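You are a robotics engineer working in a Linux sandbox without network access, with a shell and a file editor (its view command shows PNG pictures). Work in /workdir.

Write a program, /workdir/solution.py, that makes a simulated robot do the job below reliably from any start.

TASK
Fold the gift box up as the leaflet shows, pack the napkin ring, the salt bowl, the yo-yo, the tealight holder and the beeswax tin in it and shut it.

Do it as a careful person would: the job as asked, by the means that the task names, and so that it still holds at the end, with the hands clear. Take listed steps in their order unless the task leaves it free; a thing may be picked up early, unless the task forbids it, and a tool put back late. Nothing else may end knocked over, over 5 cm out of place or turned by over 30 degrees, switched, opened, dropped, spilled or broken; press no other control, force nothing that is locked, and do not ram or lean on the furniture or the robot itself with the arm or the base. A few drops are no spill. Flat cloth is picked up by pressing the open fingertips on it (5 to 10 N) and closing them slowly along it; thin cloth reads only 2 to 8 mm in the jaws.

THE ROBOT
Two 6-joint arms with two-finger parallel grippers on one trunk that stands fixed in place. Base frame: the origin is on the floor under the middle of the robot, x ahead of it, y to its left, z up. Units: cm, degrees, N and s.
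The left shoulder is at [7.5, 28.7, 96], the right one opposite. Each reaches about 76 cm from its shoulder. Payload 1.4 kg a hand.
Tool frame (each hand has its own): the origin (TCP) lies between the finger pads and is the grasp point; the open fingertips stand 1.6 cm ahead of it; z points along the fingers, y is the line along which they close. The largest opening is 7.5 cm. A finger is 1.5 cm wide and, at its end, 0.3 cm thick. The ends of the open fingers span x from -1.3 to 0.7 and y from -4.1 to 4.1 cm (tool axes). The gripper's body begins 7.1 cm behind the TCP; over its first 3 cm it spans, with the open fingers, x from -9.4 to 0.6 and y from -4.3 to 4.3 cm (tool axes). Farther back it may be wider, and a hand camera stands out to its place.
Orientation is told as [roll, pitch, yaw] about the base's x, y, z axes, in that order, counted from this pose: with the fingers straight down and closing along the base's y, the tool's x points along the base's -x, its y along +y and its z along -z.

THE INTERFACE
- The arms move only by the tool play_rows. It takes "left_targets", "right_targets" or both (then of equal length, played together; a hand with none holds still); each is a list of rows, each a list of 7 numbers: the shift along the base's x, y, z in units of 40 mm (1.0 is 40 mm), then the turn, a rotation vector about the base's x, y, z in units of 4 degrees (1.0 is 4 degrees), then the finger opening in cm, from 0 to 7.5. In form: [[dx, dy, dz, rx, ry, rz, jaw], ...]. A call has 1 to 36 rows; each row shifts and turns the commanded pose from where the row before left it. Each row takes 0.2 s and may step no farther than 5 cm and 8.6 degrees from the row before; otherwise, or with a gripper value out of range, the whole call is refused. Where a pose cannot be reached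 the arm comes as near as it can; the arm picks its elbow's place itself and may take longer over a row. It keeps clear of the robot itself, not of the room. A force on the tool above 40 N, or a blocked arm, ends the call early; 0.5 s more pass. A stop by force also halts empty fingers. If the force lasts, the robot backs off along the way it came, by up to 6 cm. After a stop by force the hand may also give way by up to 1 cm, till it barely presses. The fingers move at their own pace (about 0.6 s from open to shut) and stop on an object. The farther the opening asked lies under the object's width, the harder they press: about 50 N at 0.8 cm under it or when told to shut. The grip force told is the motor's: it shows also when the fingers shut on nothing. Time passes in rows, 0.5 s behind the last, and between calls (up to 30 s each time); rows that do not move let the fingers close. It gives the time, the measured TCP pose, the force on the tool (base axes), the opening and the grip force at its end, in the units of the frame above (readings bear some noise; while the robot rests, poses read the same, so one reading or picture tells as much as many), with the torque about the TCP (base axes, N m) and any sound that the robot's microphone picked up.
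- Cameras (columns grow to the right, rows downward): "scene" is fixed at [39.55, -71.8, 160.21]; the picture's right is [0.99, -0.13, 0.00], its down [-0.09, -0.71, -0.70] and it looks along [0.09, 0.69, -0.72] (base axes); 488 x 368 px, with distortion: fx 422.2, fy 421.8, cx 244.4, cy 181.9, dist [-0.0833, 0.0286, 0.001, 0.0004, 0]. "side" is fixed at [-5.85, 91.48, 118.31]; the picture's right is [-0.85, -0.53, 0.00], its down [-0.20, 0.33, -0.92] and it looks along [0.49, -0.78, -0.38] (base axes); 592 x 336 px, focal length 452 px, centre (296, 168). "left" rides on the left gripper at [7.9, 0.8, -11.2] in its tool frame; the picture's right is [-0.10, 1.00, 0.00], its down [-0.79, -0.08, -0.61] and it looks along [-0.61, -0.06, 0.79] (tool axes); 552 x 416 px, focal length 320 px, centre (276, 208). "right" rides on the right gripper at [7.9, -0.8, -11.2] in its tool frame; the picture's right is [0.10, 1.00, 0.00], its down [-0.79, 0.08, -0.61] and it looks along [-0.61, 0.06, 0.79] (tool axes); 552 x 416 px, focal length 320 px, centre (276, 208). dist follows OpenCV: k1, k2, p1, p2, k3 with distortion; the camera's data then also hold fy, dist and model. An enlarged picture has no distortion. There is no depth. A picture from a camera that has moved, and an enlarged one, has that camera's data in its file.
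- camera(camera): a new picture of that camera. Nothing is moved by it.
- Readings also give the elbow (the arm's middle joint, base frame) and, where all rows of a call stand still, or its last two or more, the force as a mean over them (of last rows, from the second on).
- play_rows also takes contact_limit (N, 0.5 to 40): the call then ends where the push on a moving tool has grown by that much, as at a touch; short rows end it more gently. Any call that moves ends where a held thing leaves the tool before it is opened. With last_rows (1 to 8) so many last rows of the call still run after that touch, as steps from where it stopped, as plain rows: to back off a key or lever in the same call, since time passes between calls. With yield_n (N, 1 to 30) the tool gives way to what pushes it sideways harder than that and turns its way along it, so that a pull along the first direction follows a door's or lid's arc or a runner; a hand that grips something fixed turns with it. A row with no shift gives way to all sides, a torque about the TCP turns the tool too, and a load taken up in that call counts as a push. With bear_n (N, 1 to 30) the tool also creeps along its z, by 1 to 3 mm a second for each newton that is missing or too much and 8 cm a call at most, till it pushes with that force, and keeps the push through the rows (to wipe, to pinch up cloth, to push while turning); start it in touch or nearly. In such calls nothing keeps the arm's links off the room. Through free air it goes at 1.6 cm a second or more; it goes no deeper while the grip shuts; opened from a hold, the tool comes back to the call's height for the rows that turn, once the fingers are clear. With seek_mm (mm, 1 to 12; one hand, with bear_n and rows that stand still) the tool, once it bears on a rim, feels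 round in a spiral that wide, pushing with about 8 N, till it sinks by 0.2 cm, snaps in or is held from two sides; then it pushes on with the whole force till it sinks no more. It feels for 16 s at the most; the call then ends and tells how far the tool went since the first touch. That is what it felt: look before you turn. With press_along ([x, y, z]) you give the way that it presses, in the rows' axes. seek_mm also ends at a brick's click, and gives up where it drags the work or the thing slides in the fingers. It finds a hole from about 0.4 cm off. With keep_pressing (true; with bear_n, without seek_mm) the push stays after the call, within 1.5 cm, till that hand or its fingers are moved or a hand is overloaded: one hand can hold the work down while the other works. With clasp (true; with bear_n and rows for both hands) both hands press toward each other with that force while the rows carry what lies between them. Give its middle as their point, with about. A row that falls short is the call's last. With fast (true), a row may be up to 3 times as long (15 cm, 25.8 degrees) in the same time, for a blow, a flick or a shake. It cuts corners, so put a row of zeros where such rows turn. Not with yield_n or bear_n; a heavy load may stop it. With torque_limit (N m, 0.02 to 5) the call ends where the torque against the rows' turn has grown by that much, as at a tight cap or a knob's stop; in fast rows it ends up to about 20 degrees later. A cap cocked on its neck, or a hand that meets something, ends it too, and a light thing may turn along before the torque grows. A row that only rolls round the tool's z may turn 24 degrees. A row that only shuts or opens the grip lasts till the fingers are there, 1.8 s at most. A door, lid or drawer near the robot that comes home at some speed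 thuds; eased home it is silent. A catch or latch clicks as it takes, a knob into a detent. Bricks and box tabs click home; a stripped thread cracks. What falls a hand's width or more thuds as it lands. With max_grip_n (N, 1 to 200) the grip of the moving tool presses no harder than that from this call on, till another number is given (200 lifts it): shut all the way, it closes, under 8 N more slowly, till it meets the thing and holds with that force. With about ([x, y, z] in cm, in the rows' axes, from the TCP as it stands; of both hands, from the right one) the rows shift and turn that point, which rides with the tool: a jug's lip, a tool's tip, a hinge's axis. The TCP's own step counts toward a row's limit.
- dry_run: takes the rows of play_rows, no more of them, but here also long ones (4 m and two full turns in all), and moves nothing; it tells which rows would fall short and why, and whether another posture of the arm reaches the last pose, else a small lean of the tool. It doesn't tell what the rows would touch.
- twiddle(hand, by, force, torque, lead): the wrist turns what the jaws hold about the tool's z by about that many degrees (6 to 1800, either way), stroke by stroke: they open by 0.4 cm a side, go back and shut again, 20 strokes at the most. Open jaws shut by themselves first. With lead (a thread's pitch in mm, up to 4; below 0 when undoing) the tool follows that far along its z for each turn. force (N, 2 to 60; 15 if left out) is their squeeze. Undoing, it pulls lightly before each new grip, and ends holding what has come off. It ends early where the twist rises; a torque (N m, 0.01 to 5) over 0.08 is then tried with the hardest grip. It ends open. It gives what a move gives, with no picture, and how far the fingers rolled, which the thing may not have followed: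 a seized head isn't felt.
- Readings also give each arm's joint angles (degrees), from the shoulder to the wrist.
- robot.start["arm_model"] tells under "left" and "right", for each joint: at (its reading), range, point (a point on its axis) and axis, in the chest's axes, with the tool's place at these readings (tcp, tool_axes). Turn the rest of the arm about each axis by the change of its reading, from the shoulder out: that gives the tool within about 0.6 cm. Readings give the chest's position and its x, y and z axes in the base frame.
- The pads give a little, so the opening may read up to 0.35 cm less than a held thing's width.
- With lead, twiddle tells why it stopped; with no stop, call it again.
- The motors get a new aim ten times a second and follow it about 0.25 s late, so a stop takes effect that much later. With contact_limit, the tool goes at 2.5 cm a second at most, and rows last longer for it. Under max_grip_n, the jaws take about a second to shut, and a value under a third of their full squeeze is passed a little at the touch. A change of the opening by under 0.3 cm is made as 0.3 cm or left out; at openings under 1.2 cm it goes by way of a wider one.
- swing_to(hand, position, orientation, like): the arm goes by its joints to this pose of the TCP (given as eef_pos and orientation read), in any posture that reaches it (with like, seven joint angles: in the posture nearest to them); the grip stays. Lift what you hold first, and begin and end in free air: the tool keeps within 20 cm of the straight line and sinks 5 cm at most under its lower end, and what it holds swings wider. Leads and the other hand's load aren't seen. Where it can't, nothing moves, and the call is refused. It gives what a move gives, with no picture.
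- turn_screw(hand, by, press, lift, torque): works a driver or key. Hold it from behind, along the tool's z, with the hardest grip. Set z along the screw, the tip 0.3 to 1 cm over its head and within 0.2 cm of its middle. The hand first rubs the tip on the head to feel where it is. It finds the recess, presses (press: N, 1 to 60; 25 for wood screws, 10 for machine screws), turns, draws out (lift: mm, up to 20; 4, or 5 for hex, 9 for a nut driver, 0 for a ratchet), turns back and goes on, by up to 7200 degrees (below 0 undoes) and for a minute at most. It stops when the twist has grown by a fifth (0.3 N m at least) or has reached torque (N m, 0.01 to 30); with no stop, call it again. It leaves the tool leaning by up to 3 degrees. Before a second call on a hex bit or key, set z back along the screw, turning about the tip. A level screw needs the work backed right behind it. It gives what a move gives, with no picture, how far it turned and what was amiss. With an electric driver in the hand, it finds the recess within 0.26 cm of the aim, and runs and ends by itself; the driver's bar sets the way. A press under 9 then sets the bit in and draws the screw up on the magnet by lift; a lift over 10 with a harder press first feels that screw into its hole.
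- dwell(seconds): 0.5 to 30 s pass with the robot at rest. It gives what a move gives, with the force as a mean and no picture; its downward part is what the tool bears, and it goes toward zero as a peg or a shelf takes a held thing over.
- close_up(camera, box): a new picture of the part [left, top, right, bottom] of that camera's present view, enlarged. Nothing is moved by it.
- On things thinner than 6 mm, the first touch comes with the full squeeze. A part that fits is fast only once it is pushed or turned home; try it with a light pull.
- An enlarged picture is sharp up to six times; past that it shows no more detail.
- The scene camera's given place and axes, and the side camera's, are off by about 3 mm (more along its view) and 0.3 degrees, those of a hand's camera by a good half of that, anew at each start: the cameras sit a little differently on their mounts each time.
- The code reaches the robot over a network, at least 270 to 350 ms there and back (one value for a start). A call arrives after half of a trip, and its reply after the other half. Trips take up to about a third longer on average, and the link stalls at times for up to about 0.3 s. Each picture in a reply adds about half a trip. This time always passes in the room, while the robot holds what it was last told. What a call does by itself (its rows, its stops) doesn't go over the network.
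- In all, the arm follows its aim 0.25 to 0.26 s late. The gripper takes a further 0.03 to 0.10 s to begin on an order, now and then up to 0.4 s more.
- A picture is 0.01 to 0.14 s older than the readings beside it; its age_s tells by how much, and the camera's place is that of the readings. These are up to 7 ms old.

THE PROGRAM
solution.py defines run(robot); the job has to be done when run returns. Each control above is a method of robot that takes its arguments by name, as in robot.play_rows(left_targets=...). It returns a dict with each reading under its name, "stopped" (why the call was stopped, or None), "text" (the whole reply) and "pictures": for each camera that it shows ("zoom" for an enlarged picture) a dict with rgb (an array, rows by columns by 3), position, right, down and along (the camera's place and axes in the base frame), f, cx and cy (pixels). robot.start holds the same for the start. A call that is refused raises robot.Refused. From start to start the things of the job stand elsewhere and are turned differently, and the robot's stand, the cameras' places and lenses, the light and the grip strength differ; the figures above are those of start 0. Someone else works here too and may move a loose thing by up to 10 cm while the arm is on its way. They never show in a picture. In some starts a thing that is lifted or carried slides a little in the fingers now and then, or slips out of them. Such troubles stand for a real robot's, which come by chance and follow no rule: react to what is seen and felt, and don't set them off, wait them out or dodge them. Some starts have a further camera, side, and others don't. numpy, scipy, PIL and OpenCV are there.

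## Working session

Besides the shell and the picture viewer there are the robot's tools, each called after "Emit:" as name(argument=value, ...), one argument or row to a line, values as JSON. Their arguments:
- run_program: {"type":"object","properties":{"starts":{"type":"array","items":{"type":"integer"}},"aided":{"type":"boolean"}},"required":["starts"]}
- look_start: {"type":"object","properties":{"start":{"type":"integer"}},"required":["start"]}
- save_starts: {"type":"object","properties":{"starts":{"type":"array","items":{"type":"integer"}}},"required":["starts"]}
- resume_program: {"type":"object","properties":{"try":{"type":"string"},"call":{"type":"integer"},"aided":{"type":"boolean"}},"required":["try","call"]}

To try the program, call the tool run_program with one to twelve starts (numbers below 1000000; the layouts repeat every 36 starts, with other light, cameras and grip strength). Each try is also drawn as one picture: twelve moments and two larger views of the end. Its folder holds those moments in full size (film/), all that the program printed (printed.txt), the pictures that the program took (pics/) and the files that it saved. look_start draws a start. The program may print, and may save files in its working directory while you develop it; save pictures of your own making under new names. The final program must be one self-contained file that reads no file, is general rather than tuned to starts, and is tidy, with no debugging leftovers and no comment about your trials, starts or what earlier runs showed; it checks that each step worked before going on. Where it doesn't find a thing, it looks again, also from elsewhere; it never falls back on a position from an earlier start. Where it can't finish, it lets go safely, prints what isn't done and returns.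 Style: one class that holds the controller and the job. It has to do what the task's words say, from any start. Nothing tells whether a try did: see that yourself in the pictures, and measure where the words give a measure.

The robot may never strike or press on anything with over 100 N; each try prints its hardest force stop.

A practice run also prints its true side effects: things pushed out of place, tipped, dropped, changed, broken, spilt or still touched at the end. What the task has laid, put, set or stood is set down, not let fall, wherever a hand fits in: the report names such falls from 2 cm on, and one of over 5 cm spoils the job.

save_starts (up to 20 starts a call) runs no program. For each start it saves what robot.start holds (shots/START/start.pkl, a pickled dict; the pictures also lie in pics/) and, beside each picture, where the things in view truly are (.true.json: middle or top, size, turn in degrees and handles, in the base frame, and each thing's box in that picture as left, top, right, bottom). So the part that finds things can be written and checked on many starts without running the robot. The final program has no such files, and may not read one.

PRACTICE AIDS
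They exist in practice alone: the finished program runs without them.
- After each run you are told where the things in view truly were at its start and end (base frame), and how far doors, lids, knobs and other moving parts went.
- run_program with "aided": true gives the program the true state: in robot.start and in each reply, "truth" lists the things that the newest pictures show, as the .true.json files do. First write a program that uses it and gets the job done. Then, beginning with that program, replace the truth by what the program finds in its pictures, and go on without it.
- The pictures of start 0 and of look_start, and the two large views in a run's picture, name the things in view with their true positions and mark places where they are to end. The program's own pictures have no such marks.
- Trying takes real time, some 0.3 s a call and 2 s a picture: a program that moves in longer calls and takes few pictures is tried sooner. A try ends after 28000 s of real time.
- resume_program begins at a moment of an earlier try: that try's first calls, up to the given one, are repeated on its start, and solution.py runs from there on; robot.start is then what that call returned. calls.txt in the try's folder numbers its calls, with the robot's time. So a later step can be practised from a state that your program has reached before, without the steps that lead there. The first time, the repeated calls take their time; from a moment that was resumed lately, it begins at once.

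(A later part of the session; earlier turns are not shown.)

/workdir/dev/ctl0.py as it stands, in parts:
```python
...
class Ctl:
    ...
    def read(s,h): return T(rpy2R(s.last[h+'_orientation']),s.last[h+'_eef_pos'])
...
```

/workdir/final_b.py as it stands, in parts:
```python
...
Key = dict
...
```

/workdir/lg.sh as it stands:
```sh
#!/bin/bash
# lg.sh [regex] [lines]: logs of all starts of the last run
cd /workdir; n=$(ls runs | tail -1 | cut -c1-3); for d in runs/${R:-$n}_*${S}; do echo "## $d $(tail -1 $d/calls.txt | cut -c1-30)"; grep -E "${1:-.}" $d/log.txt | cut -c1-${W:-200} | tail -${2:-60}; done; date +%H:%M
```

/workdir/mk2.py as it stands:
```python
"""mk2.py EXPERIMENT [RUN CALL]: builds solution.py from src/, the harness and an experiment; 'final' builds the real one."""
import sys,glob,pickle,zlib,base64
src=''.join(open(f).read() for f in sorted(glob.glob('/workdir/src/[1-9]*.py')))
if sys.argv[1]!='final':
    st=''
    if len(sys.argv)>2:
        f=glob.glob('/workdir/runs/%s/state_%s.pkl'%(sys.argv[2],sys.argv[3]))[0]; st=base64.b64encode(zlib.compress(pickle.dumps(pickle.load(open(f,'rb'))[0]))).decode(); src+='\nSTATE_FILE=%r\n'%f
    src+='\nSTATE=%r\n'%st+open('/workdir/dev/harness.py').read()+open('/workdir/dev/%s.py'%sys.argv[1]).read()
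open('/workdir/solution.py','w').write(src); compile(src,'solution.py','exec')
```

```bash
cd /workdir; R=124 W=170 ./lg.sh 'PRINT|rror|GAVE|thud| packed False|below.*False|STOP|^cal|DONE' 14
```

```text
## runs/124_start1012 636 1942.5 s camera
cal 22 0.8 err0.7,-0.3,-0.1 edge 27.5
STOP 237 ['<module>', 'raise_sides', 'stroke'] stopped in row 8 (left hand): the force on the tool passed i l[0 0 0]p[  0   0 -13]
STOP 266 ['<module>', 'raise_sides', 'stroke'] stopped in row 11 (left hand): the force on the tool passed  l[ 1 -1  0]p[  0   0 -13]
STOP 486 ['<module>', 'fold_wing', 'pinch_wing'] stopped in row 1 (left hand): the held thing left the tool;  l[0 0 0]p[0 0 0]
DONE LS=91 LFE=90 LBE=90 FW=89 BW=87 WT=86 IW=93 RS=90 RFE=90 LW=97 LID=92 FL=87 RBE=88 RW=92
## runs/124_start1018 630 1961.4 s camera
cal 22 0.6 err-0.3,-0.3,-0.3 edge 31.5
STOP 181 ['<module>', 'raise_sides', 'stroke'] stopped in row 9 (left hand): the force on the tool passed i l[ 3 -2  5]p[  0   0 -20]
STOP 200 ['<module>', 'raise_sides', 'stroke'] stopped in row 7 (left hand): the force on the tool passed i l[-1 -1  0]p[  0   0 -13]
STOP 238 ['<module>', 'raise_sides', 'stroke'] stopped in row 9 (left hand): the force on the tool passed i l[1 0 0]p[  0   0 -13]
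STOP 247 ['<module>', 'raise_sides', 'stroke'] stopped in row 13 (left hand): the force on the tool passed  l[0 0 1]p[  0   0 -16]
STOP 256 ['<module>', 'raise_sides', 'stroke'] stopped in row 10 (left hand): the force on the tool passed  l[0 0 1]p[  0   0 -13]
DONE LS=90 LFE=90 LBE=89 FW=89 WT=86 IW=93 BW=87 LW=97 RS=90 RFE=90 LID=92 RBE=90 RW=93 FL=88
## runs/124_start1027 647 2078.9 s camera
cal 22 0.9 err-0.3,-0.2,0.1 edge 26.5
STOP 185 ['<module>', 'raise_sides', 'stroke'] stopped in row 2 (left hand): the force on the tool passed i l[ 0 -1  1]p[0 0 0]
STOP 222 ['<module>', 'raise_sides', 'stroke'] stopped in row 10 (left hand): the force on the tool passed  l[ 0 -1  0]p[  0   0 -16]
STOP 259 ['<module>', 'raise_sides', 'stroke'] stopped in row 11 (left hand): the force on the tool passed  l[ 1 -2  0]p[  0   0 -16]
STOP 490 ['<module>', 'fold_wing', 'pinch_wing'] stopped in row 9 (left hand): the held thing left the tool;  l[0 0 0]p[0 0 0]
DONE LS=90 LFE=90 LBE=89 FW=89 WT=87 IW=92 BW=87 LW=97 RS=90 RFE=90 RBE=89 LID=92 RW=100 FL=88
## runs/124_start2024 626 1931.7 s camera
cal 22 0.8 err0.4,-0.5,-0.1 edge 17.5
STOP 381 ['<module>', 'fold_front', 'sink_tabs'] stopped in row 4 (left hand): the force on the tool passed i r[-1 -1  0]p[  0 -11   0]
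PRINT Trouble in folding the front wall: stopped in row 4 (left hand): the force on the tool passed its limit at 40 N (the readings are from after the stop) ['fold_front'
DONE FW=89 WT=86 IW=93 RS=90 RFE=90 LS=90 LFE=90 BW=88 RBE=90 LBE=89 LW=97 LID=92 RW=97 FL=87
## runs/124_start2051 817 2608.5 s camera
cal 21 0.9 err-0.4,-0.3,-0.0 edge 36.5
PRINT Trouble in creasing the right side: the right side sinks back ['crease_side'] []
STOP 590 ['<module>', 'fold_wing', 'bend'] left hand out of reach, approached as far as the arm can: ro l[ 2 -4  3]p[0 0 0]
STOP 592 ['<module>', 'fold_wing', 'bend'] left hand out of reach, approached as far as the arm can: ro l[ 0 -2  1]p[0 0 0]
PRINT Trouble in folding the left wing: left hand out of reach ['fold_wing', 'bend'] ["self.move('left', *around, hold=28)"]
DONE LFE=90 LS=90 WT=86 FW=89 IW=93 LBE=89 RFE=90 BW=87 RS=90 LW=95 LID=92 FL=88 RBE=90 RW=93
## runs/124_start3033 644 2068.3 s camera
cal 22 1.4 err1.2,0.5,0.4 edge 28.0
STOP 138 ['make_room', 'transfer', 'travel'] stopped in row 13 (right hand): the arm was blocked; the com r[-3  0 -2]p[0 0 0]
PRINT Trouble in making room: stopped in row 13 (right hand): the arm was blocked ['make_room', 'transfer', 'travel'] ['self.travel(hand, above)']
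STOP 360 ['<module>', 'fold_front', 'sink_tabs'] stopped in row 5 (left hand): the force on the tool passed i r[-4 -1  0]p[  0 -11   0]
PRINT Trouble in folding the front wall: stopped in row 5 (left hand): the force on the tool passed its limit at 40 N (the readings are from after the stop) ['fold_front'
STOP 378 ['<module>', 'fold_front', 'sink_tabs'] stopped in row 4 (left hand): the force on the tool passed i r[-1 -1  0]p[  0 -11   0]
PRINT Trouble in folding the front wall: stopped in row 4 (left hand): the force on the tool passed its limit at 41 N (the readings are from after the stop) ['fold_front'
STOP 399 ['<module>', 'fold_front', 'sink_tabs'] stopped in row 35 (right hand): the arm was blocked (hand on r[-1  0  0]p[  8  -8 -26]
PRINT Trouble in folding the front wall: stopped in row 35 (right hand): the arm was blocked (hand on something outside) ['fold_front', 'sink_tabs'] ["self.move('right', 
DONE LFE=90 LS=90 FW=89 WT=87 IW=92 LBE=90 BW=88 RFE=90 RS=90 LW=93 LID=92 RBE=92 RW=90 FL=87
## runs/124_start3042 620 1988.0 s camera
cal 22 0.8 err0.2,-0.3,-0.3 edge 22.0
STOP 236 ['<module>', 'raise_sides', 'stroke'] stopped in row 10 (left hand): the force on the tool passed  l[0 0 0]p[  0   0 -13]
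STOP 245 ['<module>', 'raise_sides', 'stroke'] stopped in row 13 (left hand): the force on the tool passed  l[ 0 -1  0]p[  0   0 -13]
DONE LS=91 LBE=90 LFE=90 BW=88 FW=89 LW=99 WT=87 IW=92 LID=93 RS=90 RBE=90 RW=97 RFE=90 FL=87
## runs/124_start3045 637 2092.6 s camera
cal 22 1.0 err0.7,-0.1,0.2 edge 27.5
STOP 217 ['<module>', 'raise_sides', 'stroke'] stopped in row 8 (left hand): the force on the tool passed i l[1 0 1]p[  0   0 -20]
STOP 254 ['<module>', 'raise_sides', 'stroke'] stopped in row 8 (left hand): the force on the tool passed i l[0 0 0]p[  0   0 -13]
DONE LFE=90 LS=90 FW=89 WT=85 IW=94 LBE=90 BW=88 RFE=90 RS=90 RBE=85 LID=92 LW=100 RW=96 FL=87
16:00
```

```bash
cd /workdir && grep -h "HIGH.*sink_tabs" runs/124_*/log.txt | grep " l\[" | sed "s/\['.*\] l/ l/" | cut -c1-110 | head -50; echo; grep -hE "HIGH" runs/124_*/log.txt | grep -oE "'[a-z_]+'\] [lr]" | sort | uniq -c
```

```text
HIGH 407  l[-4 -5 24]p[  0   5 -20] r[-1  9  3]p[  0 -11   0]
HIGH 388  l[ 0  1 24]p[  0   0 -20]
HIGH 389  l[-1 -5 26]p[  0   5 -20] r[-1  9  0]p[  0 -11   0]

      2 'sink_tabs'] l
      8 'sink_tabs'] r
      6 'stroke'] l
     11 'touch_down'] l
```

```bash
cd /workdir && ls && wc -l src/*.py && grep -n "def sink_tabs" -A75 src/*.py
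```

```text
dev
final_b.py
lg.sh
mk.sh
mk2.py
mock.py
mock2.py
mockall.sh
mont.py
pics
rect.py
runs
shots
showtruth.py
solution.py
src
src_b
start0
   373 src/1_geometry.py
   271 src/2_pictures.py
   309 src/3_control.py
   301 src/4_seeing.py
   166 src/5_gifts.py
   341 src/6_tray.py
   235 src/7_lid.py
    43 src/8_job.py
     4 src/9_run.py
  2043 total
src/6_tray.py:264:    def sink_tabs(self):
src/6_tray.py-265-        """Presses the gripped wall's tabs into their slots, while the left hand holds the box down.
src/6_tray.py-266-
src/6_tray.py-267-        The inner finger keeps the wall's foot over the slots, and the outer one swings up onto its top.
src/6_tray.py-268-        """
src/6_tray.py-269-        self.travel('left', Key(R=facing('left'), at=(0, 13, 8), tip=(0.6, 0), width=7, squeeze=0))
src/6_tray.py-270-        self.touch_down('left', (0, 13, THICKNESS), 20)
src/6_tray.py-271-        self.move_both({'left': [Key(push=(0, 5, -20))], 'right': [Key(push=(0, -11, 0))]}, hold=2)
src/6_tray.py-272-        self.move('right', Key(R=astride(0, 5, -5), tip=(0.6, 1), width=1.3, squeeze=0, rows=4), Key(width=7.5, rows=20),
src/6_tray.py-273-                  *[Key(R=astride(yaw, lean, -5)) for yaw, lean in ((25, 18), (50, 32), (70, 39), (83, 38))],
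src/6_tray.py-274-                  Key(R=astride(83, 20, -5), turn=1.5))
src/6_tray.py-275-        for _ in range(3):
src/6_tray.py-276-            self.move('right', Key(R=astride(84, 20, -5), tip=(0, -1), push=(2, -9, -6), rows=4),
src/6_tray.py-277-                      Key(R=astride(87, 20, -5), push=(8.5, -8, -26), rows=16), hold=15)
src/6_tray.py-278-            self.move('right', Key(R=astride(83, 22, -5), push=(0, -11, 0)), hold=3)
src/6_tray.py-279-            if self.heard.count('click') >= 2:
src/6_tray.py-280-                break
src/6_tray.py-281-        self.move_both({'left': [Key(push=(0, 0, -10))], 'right': [Key(push=(0, 0, 0)), Key(by=(0, 0.5, 7))]})
src/6_tray.py-282-        self.let_go('left')
src/6_tray.py-283-
src/6_tray.py-284-    def grip_front(self, z):
src/6_tray.py-285-        self.move('right', Key(R=astride(), at=(0, -9.3, z), push=(0, 0, 0)),
src/6_tray.py-286-                  Key(width=0.9, squeeze=0.9, rows=3), hold=4, max_grip_n=50)
src/6_tray.py-287-        if not 0.6 < self.opening('right') < 1.3:
src/6_tray.py-288-            raise RuntimeError('the front wall is not in the jaws')
src/6_tray.py-289-
src/6_tray.py-290-    def above_front(self):
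src/6_tray.py-291-        self.travel('right', Key(self.front_key(0.35, 8, 0, 4, squeeze=0), tip=(0, 0)))
src/6_tray.py-292-
src/6_tray.py-293-    def fold_front(self):
src/6_tray.py-294-        """Rolls the front wall over the ears and presses it down until its tabs click into the floor."""
src/6_tray.py-295-        self.look_at_front()
src/6_tray.py-296-        if self.folds['front'] < 75:
src/6_tray.py-297-            self.heard.clear()
src/6_tray.py-298-            self.raise_front()
src/6_tray.py-299-            self.folds.update(front=52, top=52, inner=60)
src/6_tray.py-300-            self.roll_front()
src/6_tray.py-301-            self.grip_front(2.7)
src/6_tray.py-302-            self.let_go('left')
src/6_tray.py-303-        else:
src/6_tray.py-304-            self.above_front()
src/6_tray.py-305-            self.grip_front(2.7)
src/6_tray.py-306-        self.folds.update(TRAY)
src/6_tray.py-307-        self.sink_tabs()
src/6_tray.py-308-        self.look_at_front()
src/6_tray.py-309-        if self.heard.count('click') < 2 or self.folds['front'] < 75:
src/6_tray.py-310-            raise RuntimeError("the front wall's tabs have not clicked home")
src/6_tray.py-311-
src/6_tray.py-312-    def look_at_front(self):
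src/6_tray.py-313-        """Tells whether the front wall lies flat, has sprung back part of the way, or stands."""
src/6_tray.py-314-        self.park('left')
src/6_tray.py-315-        shapes = (0, 0, 0), (25, 0, 0), (52, 10, 10), (52, 52, 20), (52, 52, 60), (90, 90, 90)
src/6_tray.py-316-        self.look_among('right', [dict(zip(('front', 'top', 'inner'), shape)) for shape in shapes])
src/6_tray.py-317-
src/6_tray.py-318-    def fold_back(self):
src/6_tray.py-319-        """Stands the tray on its back wall for a while, which bends that wall up."""
src/6_tray.py-320-        hinge = np.array((0, 9.65, THICKNESS / 2))
src/6_tray.py-321-        way = [Key(R=upright(1, 0, 20 - tilt), at=hinge + rx(-tilt) @ ((-9.15, 1, 2) - hinge), tip=(0, 0),
src/6_tray.py-322-                   push=np.array((0, 0.2, -1)) * np.interp(tilt, (0, 60, 90), (0, 2, 12)), turn=3)
src/6_tray.py-323-               for tilt in np.linspace(0, 93, 17)]
src/6_tray.py-324-        above = Key(way[0], at=(-9.15, 1, 8), width=4, squeeze=0)
src/6_tray.py-325-        self.park('left')
src/6_tray.py-326-        self.bring_tray(*self.best_station([above, *way], min(self.bench(-1)[0, 3], 44) + np.array((1, 3)),
src/6_tray.py-327-                                           (-3, -4.5, -1.5, -6), (5, 8, 11), [0]))
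src/6_tray.py-328-        self.let_go('right')
src/6_tray.py-329-        self.park('right')
src/6_tray.py-330-        self.look('left')
src/6_tray.py-331-        self.travel('left', above)
src/6_tray.py-332-        self.move('left', Key(way[0], speed=1), Key(width=0, rows=3), hold=4, max_grip_n=50)
src/6_tray.py-333-        self.check_grip('left', 'left side')
src/6_tray.py-334-        self.move('left', *way)
src/6_tray.py-335-        self.wait(8)
src/6_tray.py-336-        self.move('left', *way[::-1])
src/6_tray.py-337-        self.let_go('left')
src/6_tray.py-338-        self.folds['back'] = 33
src/6_tray.py-339-        self.look('left', {'back': (0, 60)}, of=('floor', 'lid'), toward=(0.3, 0, -1))
```

```bash
cd /workdir && cat src/9_run.py && grep -n "def move_both" -A45 src/*.py
```

```text
def run(robot):
    GiftBoxJob(robot).work()
src/3_control.py:159:    def move_both(self, paths, hold=0, **limits):
src/3_control.py-160-        """Moves the hands through their lists of keys in step, then holds for so many rows."""
src/3_control.py-161-        targets = {hand: [] for hand in paths}
src/3_control.py-162-        try:
src/3_control.py-163-            for keys in itertools.zip_longest(*paths.values(), fillvalue={}):
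src/3_control.py-164-                ends = {hand: self.resolve(self.aim[hand], key) for hand, key in zip(paths, keys)}
src/3_control.py-165-                count = max(self.rows_needed(self.aim[h], ends[h], key) for h, key in zip(paths, keys))
src/3_control.py-166-                for hand, i in itertools.product(paths, range(1, count + 1)):
src/3_control.py-167-                    targets[hand].append(self.target(hand, self.aim[hand], ends[hand], i / count))
src/3_control.py-168-                self.aim.update(ends)
src/3_control.py-169-            self.play({hand: rows + rows[-1:] * hold for hand, rows in targets.items()}, **limits)
src/3_control.py-170-        except (RuntimeError, self.robot.Refused):
src/3_control.py-171-            for hand in HANDS:
src/3_control.py-172-                self.adopt(hand)
src/3_control.py-173-            raise
src/3_control.py-174-
src/3_control.py-175-    def move(self, hand, *keys, **options):
src/3_control.py-176-        self.move_both({hand: keys}, **options)
src/3_control.py-177-
src/3_control.py-178-    def wait(self, seconds):
src/3_control.py-179-        self.reply = self.robot.dwell(seconds=seconds)
src/3_control.py-180-
src/3_control.py-181-    def touch_down(self, hand, at, force):
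src/3_control.py-182-        """Sets the tip down gently from above, then bears on it."""
src/3_control.py-183-        self.move(hand, Key(at=np.add(at, (0, 0, 1))), Key(by=(0, 0, -1.2), speed=0.4),
src/3_control.py-184-                  Key(at=at, push=(0, 0, -force)))
src/3_control.py-185-
src/3_control.py-186-    def let_go(self, hand):
src/3_control.py-187-        """Eases off, opens a little and withdraws upward."""
src/3_control.py-188-        up = self.frame[2, :3]
src/3_control.py-189-        width = self.opening(hand)
src/3_control.py-190-        self.tray_held &= hand == 'left'
src/3_control.py-191-        self.move(hand, Key(push=(0, 0, 0)), Key(by=0.3 * up),
src/3_control.py-192-                  Key(tip=(0, 0), width=min(width + 3, 7.5), squeeze=0, rows=3), Key(by=7 * up))
src/3_control.py-193-
src/3_control.py-194-    def free_hands(self):
src/3_control.py-195-        """Sets down whatever is held, lets go of it and withdraws."""
src/3_control.py-196-        for hand in HANDS:
src/3_control.py-197-            with contextlib.suppress(RuntimeError, self.robot.Refused):
src/3_control.py-198-                if self.aim[hand]['squeeze'] and self.carrier == hand:
src/3_control.py-199-                    self.frame = np.eye(4)
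src/3_control.py-200-                    height = self.place_of(hand)[2, 3] - TABLE - TIP
src/3_control.py-201-                    self.move(hand, Key(by=(0, 0, 0.5 - height), speed=0.4), contact_limit=6)
src/3_control.py-202-                elif hand == 'right' and self.tray_held:
src/3_control.py-203-                    self.bring_tray(*self.last_station(), 0)
src/3_control.py-204-            with contextlib.suppress(RuntimeError, self.robot.Refused):
```

```bash
cd /workdir && cat src/8_job.py && sed -n 1,158p src/3_control.py && sed -n 194,309p src/3_control.py
```

```text
    # ----------------------------------------------------------------------------------- the job

    def steps(self):
        """The steps in the leaflet's order: what is done, how often it may be tried, and the call."""
        yield 'finding the blank', 3, self.calibrate
        yield 'finding the gifts', 3, self.survey
        yield 'making room', 4, self.make_room
        yield 'raising the sides', 5, self.raise_sides
        for g, flank in FLANK.items():
            yield f'creasing the {flank} side', 3, self.crease_side, g
        for (g, flank), (e, end) in itertools.product(reversed(FLANK.items()), END.items()):
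            yield f'folding the {flank} {end} ear', 3, self.fold_ear, g, e
        yield 'folding the front wall', 4, self.fold_front
        yield 'folding the back wall', 3, self.fold_back
        for g, flank in FLANK.items():
            yield f'folding the {flank} wing', 3, self.fold_wing, g
        yield 'folding the flap', 3, self.fold_flap
        yield 'creasing the lid', 3, self.crease_lid
        yield 'packing the gifts', 4, self.pack
        yield 'shutting the lid', 4, self.shut

    def attempt(self, title, tries, step, *arguments):
        """Carries a step out; where it fails, frees the hands and begins again. Tells whether it worked."""
        for _ in range(tries):
            try:
                step(*arguments)
                return True
            except (RuntimeError, self.robot.Refused) as trouble:
                print(f'Trouble in {title}: {trouble}')
                self.free_hands()
                if self.folds and not self.tray_held:
                    with contextlib.suppress(RuntimeError, self.robot.Refused):
                        self.park('right')
                        self.look('left')
        return False

    def work(self):
        undone = list(itertools.dropwhile(lambda step: self.attempt(*step), self.steps()))
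        if undone:
            print('Not done: ' + ', '.join(step[0] for step in undone))
        else:
            print('The box is folded, packed and shut.')


Key = dict


class GiftBoxJob:
    """The controller of both arms, and the job.

    A hand moves from key to key. A key may give, in self.frame: at or by (where the tip is to be),
    R (the tool's axes) and push (a force to bear with); also tip (x on the fingertip, and which
    finger: -1, 1, or 0 for midway), width (the opening) and squeeze (how far under it the jaws are
    sent); and its pace: speed (cm a row), turn (degrees a row) and rows (the least number).
    """

    def __init__(self, robot):
        self.robot = robot
        self.reply = robot.start
        self.frame = np.eye(4)
        self.error = {hand: USUAL_ERROR.copy() for hand in HANDS}
        self.command = {hand: self.reading(hand) for hand in HANDS}
        self.unsure = set()                  # hands whose commanded pose is known only roughly
        self.aim, self.sent, self.posture = {}, {}, {}
        self.heading = {hand: np.zeros(6) for hand in HANDS}
        self.heard = []
        self.random = np.random.default_rng(0)
        for hand in HANDS:
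            self.adopt(hand)
        self.colours = {}
        self.box = None
        self.folds = {}
        self.gifts = {}
        self.packed = set()
        self.carrier = None
        self.tray_held = False
        self.bare = self.edge = self.end = None
        self.backdrop = np.array(list(itertools.product([52], range(-24, 57, 3), range(74, 105, 3))))

    # -------------------------------------------------------------------------------- moving

    def reading(self, hand):
        turn = Rotation.from_euler('xyz', self.reply[hand + '_orientation'], degrees=True)
        return pose(turn.as_matrix() @ FINGERS_DOWN, self.reply[hand + '_eef_pos'])

    def angles(self, hand):
        return joints(hand, self.reading(hand))[0]

    def opening(self, hand):
        return float(np.clip(self.reply[hand + '_gripper_width'], 0, 7.5))

    def place_of(self, hand):
        return true_tool(hand, self.angles(hand), self.error[hand])

    def adopt(self, hand):
        """Takes where the hand is as where it is meant to be; a grip is kept."""
        width = self.opening(hand)
        squeeze = 1.3 * (self.reply[hand + '_gripper_force'] > 4)
        self.aim[hand] = dict(pose=self.place_of(hand), width=width, squeeze=squeeze, tip=(0, 0), push=np.zeros(3))
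        self.posture[hand] = self.angles(hand)
        self.sent[hand] = (self.reading(hand), max(width - squeeze, 0))

    def motor_angles(self, hand, wanted):
        """What the motors have to read for the tool truly to be at the wanted pose."""
        asked = wanted
        for _ in range(3):
            got = true_tool(hand, joints(hand, asked)[0], self.error[hand])
            asked = pose(wanted[..., :3, :3] @ inv(got[..., :3, :3]) @ asked[..., :3, :3],
                         (asked + wanted - got)[..., :3, 3])
        return joints(hand, asked)

    @staticmethod
    def tip_point(tip, width):
        return np.array((tip[0], tip[1] * width / 2, TIP))

    def resolve(self, aim, key):
        """The aim that a key leads to from the given one."""
        new = {**aim, **{name: key[name] for name in ('width', 'squeeze', 'tip') if name in key}}
        turn = self.frame[:3, :3]
        R = turn @ key['R'] if 'R' in key else aim['pose'][:3, :3]
        at = apply(aim['pose'], self.tip_point(new['tip'], aim['width'])) + turn @ key.get('by', (0, 0, 0))
        if 'at' in key:
            at = apply(self.frame, key['at'])
        new['pose'] = pose(R, at - R @ self.tip_point(new['tip'], new['width']))
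        if 'push' in key:
            new['push'] = turn @ key['push']
        return new

    @staticmethod
    def rows_needed(start, end, key):
        step = offset(inv(start['pose']) @ end['pose'])
        return int(np.ceil(max(norm(step[:3]) / key.get('speed', 2), norm(step[3:]) / key.get('turn', 6),
                               norm(end['push'] - start['push']) / 3, key.get('rows', 1)) - 1e-6))

    def target(self, hand, start, end, share):
        """The pose and opening to command this far between two aims.

        The soft joints are led by what the push will bend them and by what friction holds back.
        """
        def mix(a, b):
            return a + share * (b - a)

        tips = [self.tip_point(end['tip'], aim['width']) for aim in (start, end)]
        R = start['pose'][:3, :3]
        R = R @ from_vector(share * to_vector(R.T @ end['pose'][:3, :3]))
        at = mix(apply(start['pose'], tips[0]), apply(end['pose'], tips[1]))
        q, margin = self.motor_angles(hand, pose(R, at - R @ mix(*tips)))
        if margin < -15:
            raise RuntimeError(f"the {hand} hand can't reach")
        q = np.clip(bearing(hand, q, at, mix(start['push'], end['push'])), LOWEST, HIGHEST)
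        self.heading[hand] = np.clip(self.heading[hand] + (q - self.posture[hand]) / 0.08, -1, 1)
        self.posture[hand] = q
        jaw = float(np.clip(mix(start['width'], end['width']) - end['squeeze'], 0, 7.5))
        if abs(jaw - self.sent[hand][1]) < 0.299 and 0 < jaw < 7.5:
            jaw = self.sent[hand][1]
        self.sent[hand] = (tool(hand, q + FRICTION_LAG * self.heading[hand]), jaw)
        return self.sent[hand]

    def row(self, hand, goal, jaw):
        """The row that takes the commanded pose to the goal, rounded as the robot rounds it."""
        now = self.command[hand]
        shift, turn = goal[:3, 3] - now[:3, 3], to_vector(goal[:3, :3] @ now[:3, :3].T)
        shift = np.round(shift * 4.9 / max(norm(shift), 4.9), 2)
        turn = np.round(turn * 8.4 / max(norm(turn), 8.4), 1)
        self.command[hand] = pose(from_vector(turn) @ now[:3, :3], now[:3, 3] + shift)
        return np.r_[shift / 4, turn / 4, jaw].tolist()

    def send(self, targets, **limits):
        """Makes one call; tells why it ended early, if it did."""
        rows = {hand + '_targets': [self.row(hand, *t) for t in targets[hand]] for hand in targets}
        self.reply = self.robot.play_rows(**rows, **limits)
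        self.heard += re.findall(r'\w+', str(self.reply.get('heard') or ''))
        short = re.search(r'\w+ hand out of reach.*?row (\d+).*', self.reply['text'])
        if self.reply['stopped']:
            self.command = {hand: self.reading(hand) for hand in HANDS}
        elif short:
            self.command.update({hand: targets[hand][int(short[1]) - 1][0] for hand in targets})
            self.unsure.update(targets)
        return self.reply['stopped'] or short and short[0]

    def play(self, targets, **limits):
        """Plays the targets, call by call.

        Card slipping from the jaws is no reason to stop, nor is a row that falls a little short.
        """
        done, lost, count = 0, 0, len(next(iter(targets.values())))
        while done < count:
            trouble = self.send({hand: targets[hand][done:done + 36] for hand in targets}, **limits)
            if not trouble:
                done += 36
                continue
            short = re.search(r'short by ([\d.]+) cm and ([\d.]+)', trouble)
            lost += float(short[1]) + float(short[2]) / 8 if short else 0
            if lost > 1.6 or not (short or 'left the tool' in trouble):
                raise RuntimeError(re.split('[;,]', trouble)[0])
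            row = re.search(r'row (\d+)', trouble)
            done += max(int(row[1]) - 1, 1) if row else 1
            for idle in set(HANDS) - set(targets):
                self.send({idle: [self.sent[idle]]})

    def free_hands(self):
        """Sets down whatever is held, lets go of it and withdraws."""
        for hand in HANDS:
            with contextlib.suppress(RuntimeError, self.robot.Refused):
                if self.aim[hand]['squeeze'] and self.carrier == hand:
                    self.frame = np.eye(4)
                    height = self.place_of(hand)[2, 3] - TABLE - TIP
                    self.move(hand, Key(by=(0, 0, 0.5 - height), speed=0.4), contact_limit=6)
                elif hand == 'right' and self.tray_held:
                    self.bring_tray(*self.last_station(), 0)
            with contextlib.suppress(RuntimeError, self.robot.Refused):
                q = joints(hand, self.place_of(hand))[0]
                if self.clearance(hand, q[None], self.opening(hand), self.obstacles())[0, 1:3].min() < 2:
                    self.let_go(hand)
        self.carrier = None

    def obstacles(self):
        """A cloud of points on all that stands on the table."""
        rim = np.array([(3 * cos(a), 3 * sin(a), 2.5) for a in range(0, 360, 45)] + [(0, 0, 2.5)])
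        clouds = [self.backdrop] + [apply(place, rim) for place in self.gifts.values()]
        return np.vstack(clouds if self.box is None else clouds + [box_points(self.box, self.folds)])

    def clearance(self, hand, q, width, points):
        """For each posture, its gaps to the robot's body, the table, the points and the other arm."""
        a, b = capsules(hand, q, width)
        other = OTHER[hand]
        c, d = capsules(other, joints(other, self.aim[other]['pose'])[0], self.opening(other))
        arms = segment_gap(a[:, :, None], b[:, :, None], c, d) - RADIUS[:, None] - RADIUS
        thin = points[::4]
        wrist = segment_gap(a[:, 1:6, None], b[:, 1:6, None], thin, thin) - RADIUS[1:6, None]
        things = np.minimum(wrist.min((1, 2)), hand_gap(hand, tool(hand, q), width, points))
        table = (np.minimum(a, b)[..., 2] - RADIUS).min(1) - TABLE
        return np.stack([body_gap(hand, a, b), table, things, arms.min((1, 2))], 1)

    def plan(self, hand, start, goal, width):
        """A list of postures that leads clear of everything from the start to the goal."""
        points = self.obstacles()
        ends = self.clearance(hand, np.array([start, goal]), width, points)
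        needed = np.minimum(ends.min(0) - 0.3, (2.5, 5.5, 2, 3.5))

        def line(a, b, step):
            return np.linspace(a, b, int(abs(b - a).max() / step) + 2)

        def free(a, b):
            return all((self.clearance(hand, line(a, b, step), width, points) >= needed).all()
                       for step in (15, 2.5))

        def nearest(tree, q):
            return min(tree, key=lambda branch: norm(branch[-1] - q))

        trees, way = ([[start]], [[goal]]), [start, goal] if free(start, goal) else None
        for i in range(0 if way else 2500):
            guess = (start + goal) / 2 + self.random.normal(size=6) * min(10 + i, 50)
            guess = np.clip(guess, LOWEST + 9, HIGHEST - 9)
            branch = nearest(trees[i % 2], guess)
            guess = branch[-1] + (guess - branch[-1]) * 20 / max(abs(guess - branch[-1]).max(), 20)
            if free(branch[-1], guess):
                trees[i % 2].append(branch + [guess])
                meeting = nearest(trees[1 - i % 2], guess)
                if free(meeting[-1], guess):
                    way = (branch + [guess] + meeting[::-1])[::-1 if i % 2 else 1]
                    break
        if not way:
            raise RuntimeError(f'the {hand} arm finds no free way')
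        postures = []
        while len(way) > 1:
            j = next(j for j in range(len(way) - 1, 0, -1) if j == 1 or free(way[0], way[j]))
            postures += list(line(way[0], way[j], 6)[1:])
            way = way[j:]
        return postures

    def travel(self, hand, key):
        """Takes the hand through free air to a key."""
        aim, goal = self.aim[hand], self.resolve(self.aim[hand], key)
        end, margin = joints(hand, goal['pose'])
        if margin < -4:
            raise RuntimeError(f"the {hand} hand can't reach")
        way = self.plan(hand, joints(hand, aim['pose'])[0], end, aim['width'])
        keys = [Key(R=M[:3, :3], at=apply(M, (0, 0, TIP)), tip=(0, 0), speed=4.5, turn=8.3)
                for M in inv(self.frame) @ tool(hand, np.array(way))]
        self.move(hand, *keys[:-1], Key(keys[-1], rows=3), key)
        asked = self.sent[hand][0]
        astray = offset(inv(asked) @ self.reading(hand))
        if hand in self.unsure or norm(astray[:3]) > 0.9 or norm(astray[3:]) > 2:
            turn = Rotation.from_matrix(asked[:3, :3] @ FINGERS_DOWN).as_euler('xyz', degrees=True)
            self.reply = self.robot.swing_to(hand=hand, position=asked[:3, 3].tolist(),
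                                             orientation=turn.tolist(),
                                             like=np.insert(self.posture[hand], 2, 0).tolist())
            self.command[hand] = asked
            self.unsure.discard(hand)

    def take_posture(self, hand, q, **jaws):
        M = inv(self.frame) @ tool(hand, q)
        self.travel(hand, Key(R=M[:3, :3], at=apply(M, (0, 0, TIP)), tip=(0, 0), **jaws))

    def park(self, hand):
        """Takes the arm out of the other one's way."""
        rest = np.array((-35.0, 5, 90, 65, 90, 0))
        if abs(joints(hand, self.aim[hand]['pose'])[0] - rest).max() > 10:
            self.take_posture(hand, rest)

    def ease(self, hand, keys):
        """How much room the arm has at the tightest of these keys; the fingers may touch things."""
        aims = list(itertools.accumulate(keys, self.resolve, initial=self.aim[hand]))[1:]
        poses = np.array([aim['pose'] for aim in aims])
        q, margin = joints(hand, poses)
        if margin.min() < -5:
            return margin.min() / 4
        a, b = capsules(hand, q, aims[0]['width'])
        points = self.obstacles()[::2]
        things = segment_gap(a[:, 1:6, None], b[:, 1:6, None], points, points) - RADIUS[1:6, None]
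        table = np.minimum(a, b)[:, :6, 2] - RADIUS[:6] - TABLE
        q, margin = self.motor_angles(hand, poses)
        q = np.r_[q, bearing(hand, q, poses[:, :3, 3], np.array([aim['push'] for aim in aims]))]
        body = body_gap(hand, *capsules(hand, q, aims[0]['width']))
        return min(margin.min() / 4, body.min() - 0.7, things.min(), table.min())
```

```bash
cd /workdir && python3 - <<'E'
import re
p='src/6_tray.py'; s=open(p).read()
a="{'left': [Key(push=(0, 5, -20))], 'right': [Key(push=(0, -11, 0))]}, hold=2)"
b="{'left': [Key(push=(0, 5, -20), rows=10)], 'right': [Key(push=(0, -11, 0))]}, hold=2)"
assert s.count(a)==1; open(p,'w').write(s.replace(a,b))
p='src/8_job.py'; s=open(p).read()
a="'folding the front wall', 4"
assert s.count(a)==1; open(p,'w').write(s.replace(a,"'folding the front wall', 6"))
E
python3 mk2.py final && wc -l solution.py && python3 -c "import ast;ast.parse(open('solution.py').read())" && cp solution.py final_c.py && cp -r src src_c && diff final_b.py final_c.py; grep -n "open(\|truth\|log" solution.py
```

```text
2043 solution.py
668a669
>         self.random = np.random.default_rng(0)
887d887
<         random = np.random.default_rng(0)
890c890
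<             guess = (start + goal) / 2 + random.normal(size=6) * min(10 + i, 50)
---
>             guess = (start + goal) / 2 + self.random.normal(size=6) * min(10 + i, 50)
1002,1003c1002
<         random = np.random.default_rng(1)
<         count, middle = 5000, points.mean(0)
---
>         random, count, middle = self.random, 5000, points.mean(0)
1012c1011,1012
<             kept = kept[(gaps > (3, 7, 3, 4)).all(1)]
---
>             slack = self.motor_angles(hand, tool(hand, q[kept]))[1]
>             kept = kept[(gaps > (3, 7, 3, 4)).all(1) & (slack > 4)]
1691c1691
<         self.move_both({'left': [Key(push=(0, 5, -20))], 'right': [Key(push=(0, -11, 0))]}, hold=2)
---
>         self.move_both({'left': [Key(push=(0, 5, -20), rows=10)], 'right': [Key(push=(0, -11, 0))]}, hold=2)
2002,2003c2002,2003
<         yield 'finding the blank', 2, self.calibrate
<         yield 'finding the gifts', 2, self.survey
---
>         yield 'finding the blank', 3, self.calibrate
>         yield 'finding the gifts', 3, self.survey
2010c2010
<         yield 'folding the front wall', 4, self.fold_front
---
>         yield 'folding the front wall', 6, self.fold_front
355:# looks and how much they vary. Looks are the logs of red over green, of green over blue and of
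508:        return reach * np.r_[np.sign(gaps) * np.sqrt(np.log1p(gaps**2)) / 4, (x - start) / spread]
584:        _, green, blue = np.log((view['rgb'] + 1) / view['table']).transpose(2, 0, 1)
600:    green = np.diff(np.log((colours + 1) / view['table']), 2)[..., 0] < -0.2
609:            colour = np.log(colours[things & (away < 2.6)].mean(0) / view['table'])
638:    inner, outer = (sample(np.log(view['rgb'] + 10), pixels(view, apply(to_camera, rim * radius + (0, 0, 1.6))))
```

Emit:
run_program(
  starts=[4032,4035,4038,4041,4044,4047,4050,4053,4056,4059,4062,4065],
)

```text
start 4032: the program ran to its end; ended at 1962 s after 611 calls; force stops 1, the hardest at 40 N; side effects: none; picture: runs/125_start4032/film.png
truly, at the start (base frame, cm): gift box middle [45.5, 22.0, 74.1], turned -27.0 degrees; napkin ring middle [45.6, -28.0, 75.2], turned -80.0 degrees; gift box inside top [45.6, 22.1, 74.3], turned -27.0 degrees; salt bowl middle [46.6, -5.3, 75.2], turned -37.0 degrees; yo-yo middle [57.9, -6.2, 75.2], turned -117.0 degrees; tealight holder middle [55.3, -19.6, 75.2], turned 21.0 degrees; beeswax tin middle [33.1, -21.8, 75.0], turned 81.0 degrees; gift box left front ear middle [29.7, 16.2, 74.1], turned to -0.0 degrees (shut 90.0, open 0.0); gift box inner wall middle [37.6, 6.2, 74.1], turned to 0.0 degrees (shut 90.0, open 0.0); gift box wall top middle [38.8, 8.6, 74.1], turned to -0.0 degrees (shut 90.0, open 0.0); gift box front wall middle [40.1, 11.1, 74.1], turned to -0.0 degrees (shut 90.0, open 0.0); gift box left side middle [35.2, 27.2, 74.1], turned to 0.0 degrees (shut 90.0, open 0.0); gift box right front ear middle [50.4, 5.8, 74.1], turned to -0.0 degrees (shut 90.0, open 0.0); gift box right side middle [55.9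, 16.7, 74.1], turned to 0.0 degrees (shut 90.0, open 0.0); gift box left back ear middle [40.6, 38.0, 74.1], turned to 0.0 degrees (shut 90.0, open 0.0); gift box back wall middle [51.0, 32.8, 74.1], turned to -0.0 degrees (shut 90.0, open 0.0)
truly, at the end (base frame, cm): gift box middle [39.5, 0.3, 74.1], turned 15.0 degrees; napkin ring middle [39.1, 0.9, 75.5], turned -36.0 degrees; gift box inside top [39.5, 0.4, 74.3], turned 15.0 degrees; salt bowl middle [35.9, -4.8, 75.5], turned -37.0 degrees; yo-yo middle [42.6, 5.6, 75.5], turned -102.0 degrees; tealight holder middle [33.4, 3.6, 75.5], turned 14.0 degrees; beeswax tin middle [45.0, -2.4, 75.3], turned 96.0 degrees; gift box left lid wing middle [31.2, -1.5, 77.1], turned to 97.6 degrees (shut 90.0, open 0.0); gift box left side middle [30.7, -2.1, 76.6], turned to 90.2 degrees (shut 90.0, open 0.0); gift box left front ear middle [35.9, -10.3, 76.6], turned to 89.6 degrees (shut 90.0, open 0.0); gift box wall top middle [41.9, -8.8, 79.1], turned to 86.7 degrees (shut 90.0, open 0.0); gift box lid middle [39.3, 1.0, 79.0], turned to 92.9 degrees (shut 90.0, open 0.0); gift box lid flap middle [41.7, -8.0, 76.9], turned to 86.8 degrees (shut 90.0, open 0.0); gift box inner wall middle [41.8, -8.4, 76.7], turned to 92.4 degrees (shut 90.0, open 0.0); gift box front wall middle [42.0, -9.1, 76.6], turned to 89.4 degrees (shut 90.0, open 0.0); gift box left back ear middle [30.9, 7.6, 76.6], turned to 90.0 degrees (shut 90.0, open 0.0)
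truly, parts that move: gift box left front ear turns from 90 (shut) to 0 (open) degrees: -0 at the start, -14.9 to 149.9 on the way, 89.6 at the end; gift box inner wall turns from 90 (shut) to 0 (open) degrees: 0 at the start, 0 to 110.4 on the way, 92.4 at the end; gift box wall top turns from 90 (shut) to 0 (open) degrees: -0 at the start, -0 to 98.2 on the way, 86.7 at the end; gift box front wall turns from 90 (shut) to 0 (open) degrees: -0 at the start, -0 to 90.7 on the way, 89.4 at the end; gift box left side turns from 90 (shut) to 0 (open) degrees: 0 at the start, 0 to 141.7 on the way, 90.2 at the end; gift box right front ear turns from 90 (shut) to 0 (open) degrees: -0 at the start, -2.5 to 153.2 on the way, 89.6 at the end; gift box right side turns from 90 (shut) to 0 (open) degrees: 0 at the start, 0 to 135.6 on the way, 89.6 at the end; gift box left back ear turns from 90 (shut) to 0 (open) degrees: 0 at the start, -14.9 to 155.1 on the way, 90 at the end
Trouble in folding the front wall: stopped in row 4 (left hand): the force on the tool passed its limit at 40 N (the readings are from after the stop)
The box is folded, packed and shut.

start 4035: the program ran to its end; ended at 2009 s after 650 calls; force stops 2, the hardest at 40 N; side effects: none; picture: runs/125_start4035/film.png
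truly, at the start (base frame, cm): gift box middle [45.0, 17.2, 74.1], turned 21.0 degrees; napkin ring middle [49.1, -24.0, 75.2], turned 84.0 degrees; gift box inside top [44.9, 17.3, 74.3], turned 21.0 degrees; salt bowl middle [37.7, -7.2, 75.2], turned -134.0 degrees; yo-yo middle [47.0, -12.4, 75.2], turned -152.0 degrees; tealight holder middle [28.0, -15.5, 75.2], turned 170.0 degrees; beeswax tin middle [40.9, -22.4, 75.0], turned 94.0 degrees; gift box left side middle [34.1, 13.1, 74.1], turned to 0.0 degrees (shut 90.0, open 0.0); gift box left front ear middle [38.5, 1.6, 74.1], turned to -0.0 degrees (shut 90.0, open 0.0); gift box left back ear middle [29.9, 24.4, 74.1], turned to 0.0 degrees (shut 90.0, open 0.0); gift box front wall middle [49.3, 5.8, 74.1], turned to -0.0 degrees (shut 90.0, open 0.0); gift box wall top middle [50.3, 3.2, 74.1], turned to -0.0 degrees (shut 90.0, open 0.0); gift box back wall middle [40.7, 28.5, 74.1], turned to -0.0 degrees (shut 90.0, open 0.0); gift box inner wall middle [51.2, 0.7, 74.1], turned to 0.0 degrees (shut 90.0, open 0.0); gift box right side middle [55.9, 21.3, 74.1], turned to 0.0 degrees (shut 90.0, open 0.0); gift box left lid wing middle [26.6, 35.9, 74.1], turned to 0.0 degrees (shut 90.0, open 0.0)
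truly, at the end (base frame, cm): gift box middle [40.4, 0.0, 74.1], turned 13.0 degrees; napkin ring middle [40.7, 0.1, 75.5], turned 106.0 degrees; gift box inside top [40.3, 0.2, 74.3], turned 13.0 degrees; salt bowl middle [37.0, -4.9, 75.5], turned -137.0 degrees; yo-yo middle [43.7, 5.5, 75.5], turned -138.0 degrees; tealight holder middle [34.9, 3.3, 75.5], turned -165.0 degrees; beeswax tin middle [45.8, -3.1, 75.3], turned 78.0 degrees; gift box left lid wing middle [32.1, -1.5, 77.1], turned to 97.7 degrees (shut 90.0, open 0.0); gift box left side middle [31.5, -2.0, 76.6], turned to 90.0 degrees (shut 90.0, open 0.0); gift box lid middle [40.2, 0.7, 79.0], turned to 92.6 degrees (shut 90.0, open 0.0); gift box wall top middle [42.5, -9.1, 79.1], turned to 87.0 degrees (shut 90.0, open 0.0); gift box left front ear middle [36.4, -10.5, 76.6], turned to 89.6 degrees (shut 90.0, open 0.0); gift box lid flap middle [42.3, -8.3, 77.0], turned to 87.0 degrees (shut 90.0, open 0.0); gift box left back ear middle [32.0, 7.7, 76.6], turned to 89.5 degrees (shut 90.0, open 0.0); gift box inner wall middle [42.4, -8.7, 76.7], turned to 92.2 degrees (shut 90.0, open 0.0); gift box front wall middle [42.5, -9.4, 76.6], turned to 89.4 degrees (shut 90.0, open 0.0)
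truly, parts that move: gift box left side turns from 90 (shut) to 0 (open) degrees: 0 at the start, 0 to 141.2 on the way, 90 at the end; gift box left front ear turns from 90 (shut) to 0 (open) degrees: -0 at the start, -13.8 to 149.8 on the way, 89.6 at the end; gift box left back ear turns from 90 (shut) to 0 (open) degrees: 0 at the start, -13.8 to 153.1 on the way, 89.5 at the end; gift box front wall turns from 90 (shut) to 0 (open) degrees: -0 at the start, -0 to 90.7 on the way, 89.4 at the end; gift box wall top turns from 90 (shut) to 0 (open) degrees: -0 at the start, -0 to 98.4 on the way, 87 at the end; gift box back wall turns from 90 (shut) to 0 (open) degrees: -0 at the start, -0.2 to 90.9 on the way, 87.5 at the end; gift box inner wall turns from 90 (shut) to 0 (open) degrees: 0 at the start, 0 to 109.7 on the way, 92.2 at the end; gift box right side turns from 90 (shut) to 0 (open) degrees: 0 at the start, 0 to 137.2 on the way, 89.6 at the end
Trouble in folding the front wall: stopped in row 4 (left hand): the force on the tool passed its limit at 40 N (the readings are from after the stop)
The box is folded, packed and shut.

start 4038: the program ran to its end; ended at 3195 s after 1157 calls; force stops 0; side effects: none; picture: runs/125_start4038/film.png
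truly, at the start (base frame, cm): gift box middle [45.1, 9.5, 74.1], turned 14.0 degrees; napkin ring middle [31.3, -21.4, 75.2], turned 132.0 degrees; gift box inside top [45.1, 9.6, 74.3], turned 14.0 degrees; salt bowl middle [34.6, -34.3, 75.2], turned -37.0 degrees; yo-yo middle [59.8, -21.9, 75.2], turned 135.0 degrees; tealight holder middle [41.5, -22.6, 75.2], turned 113.0 degrees; beeswax tin middle [57.2, -35.6, 75.0], turned 5.0 degrees; gift box left side middle [33.9, 6.7, 74.1], turned to 0.0 degrees (shut 90.0, open 0.0); gift box left front ear middle [36.8, -5.2, 74.1], turned to -0.0 degrees (shut 90.0, open 0.0); gift box left back ear middle [31.0, 18.4, 74.1], turned to 0.0 degrees (shut 90.0, open 0.0); gift box front wall middle [48.1, -2.3, 74.1], turned to -0.0 degrees (shut 90.0, open 0.0); gift box wall top middle [48.7, -5.0, 74.1], turned to -0.0 degrees (shut 90.0, open 0.0); gift box back wall middle [42.2, 21.2, 74.1], turned to -0.0 degrees (shut 90.0, open 0.0); gift box inner wall middle [49.4, -7.7, 74.1], turned to 0.0 degrees (shut 90.0, open 0.0); gift box left lid wing middle [29.0, 30.2, 74.1], turned to 0.0 degrees (shut 90.0, open 0.0); gift box right side middle [56.4, 12.3, 74.1], turned to 0.0 degrees (shut 90.0, open 0.0)
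truly, at the end (base frame, cm): gift box middle [39.8, 0.3, 74.1], turned 15.0 degrees; napkin ring middle [39.9, 0.5, 75.5], turned 164.0 degrees; gift box inside top [39.8, 0.4, 74.3], turned 15.0 degrees; salt bowl middle [36.8, -4.4, 75.5], turned 8.0 degrees; yo-yo middle [50.4, -19.3, 75.2], turned -109.0 degrees; tealight holder middle [34.0, 3.7, 75.5], turned -165.0 degrees; beeswax tin middle [34.3, 3.5, 77.7], turned 96.0 degrees; gift box wall top middle [42.2, -8.8, 79.1], turned to 87.0 degrees (shut 90.0, open 0.0); gift box right side middle [48.7, 2.6, 76.6], turned to 89.1 degrees (shut 90.0, open 0.0); gift box inner wall middle [42.1, -8.4, 76.7], turned to 92.1 degrees (shut 90.0, open 0.0); gift box right back ear middle [43.6, 11.0, 76.6], turned to 89.4 degrees (shut 90.0, open 0.0); gift box left side middle [31.0, -2.1, 76.6], turned to 90.7 degrees (shut 90.0, open 0.0); gift box front wall middle [42.3, -9.1, 76.6], turned to 89.4 degrees (shut 90.0, open 0.0); gift box right front ear middle [48.3, -7.1, 76.6], turned to 89.6 degrees (shut 90.0, open 0.0); gift box right lid wing middle [43.3, 20.2, 85.6], turned to 96.5 degrees (shut 90.0, open 0.0); gift box left back ear middle [31.2, 7.7, 76.6], turned to 89.0 degrees (shut 90.0, open 0.0)
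truly, parts that move: gift box left side turns from 90 (shut) to 0 (open) degrees: 0 at the start, 0 to 140.9 on the way, 90.7 at the end; gift box left front ear turns from 90 (shut) to 0 (open) degrees: -0 at the start, -13.3 to 150 on the way, 89.6 at the end; gift box left back ear turns from 90 (shut) to 0 (open) degrees: 0 at the start, -13.3 to 153.3 on the way, 89 at the end; gift box front wall turns from 90 (shut) to 0 (open) degrees: -0 at the start, -0 to 90.7 on the way, 89.4 at the end; gift box wall top turns from 90 (shut) to 0 (open) degrees: -0 at the start, -0 to 98.3 on the way, 87 at the end; gift box back wall turns from 90 (shut) to 0 (open) degrees: -0 at the start, -0.2 to 90.7 on the way, 39.7 at the end; gift box inner wall turns from 90 (shut) to 0 (open) degrees: 0 at the start, 0 to 110.4 on the way, 92.1 at the end; gift box left lid wing turns from 90 (shut) to 0 (open) degrees: 0 at the start, 0 to 164.6 on the way, 97.8 at the end
Trouble in packing the gifts: not found: beeswax tin
Trouble in packing the gifts: not found: tealight holder, salt bowl, beeswax tin
Trouble in packing the gifts: not found: napkin ring, salt bowl, beeswax tin
Trouble in packing the gifts: not found: napkin ring, salt bowl
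Not done: packing the gifts, shutting the lid

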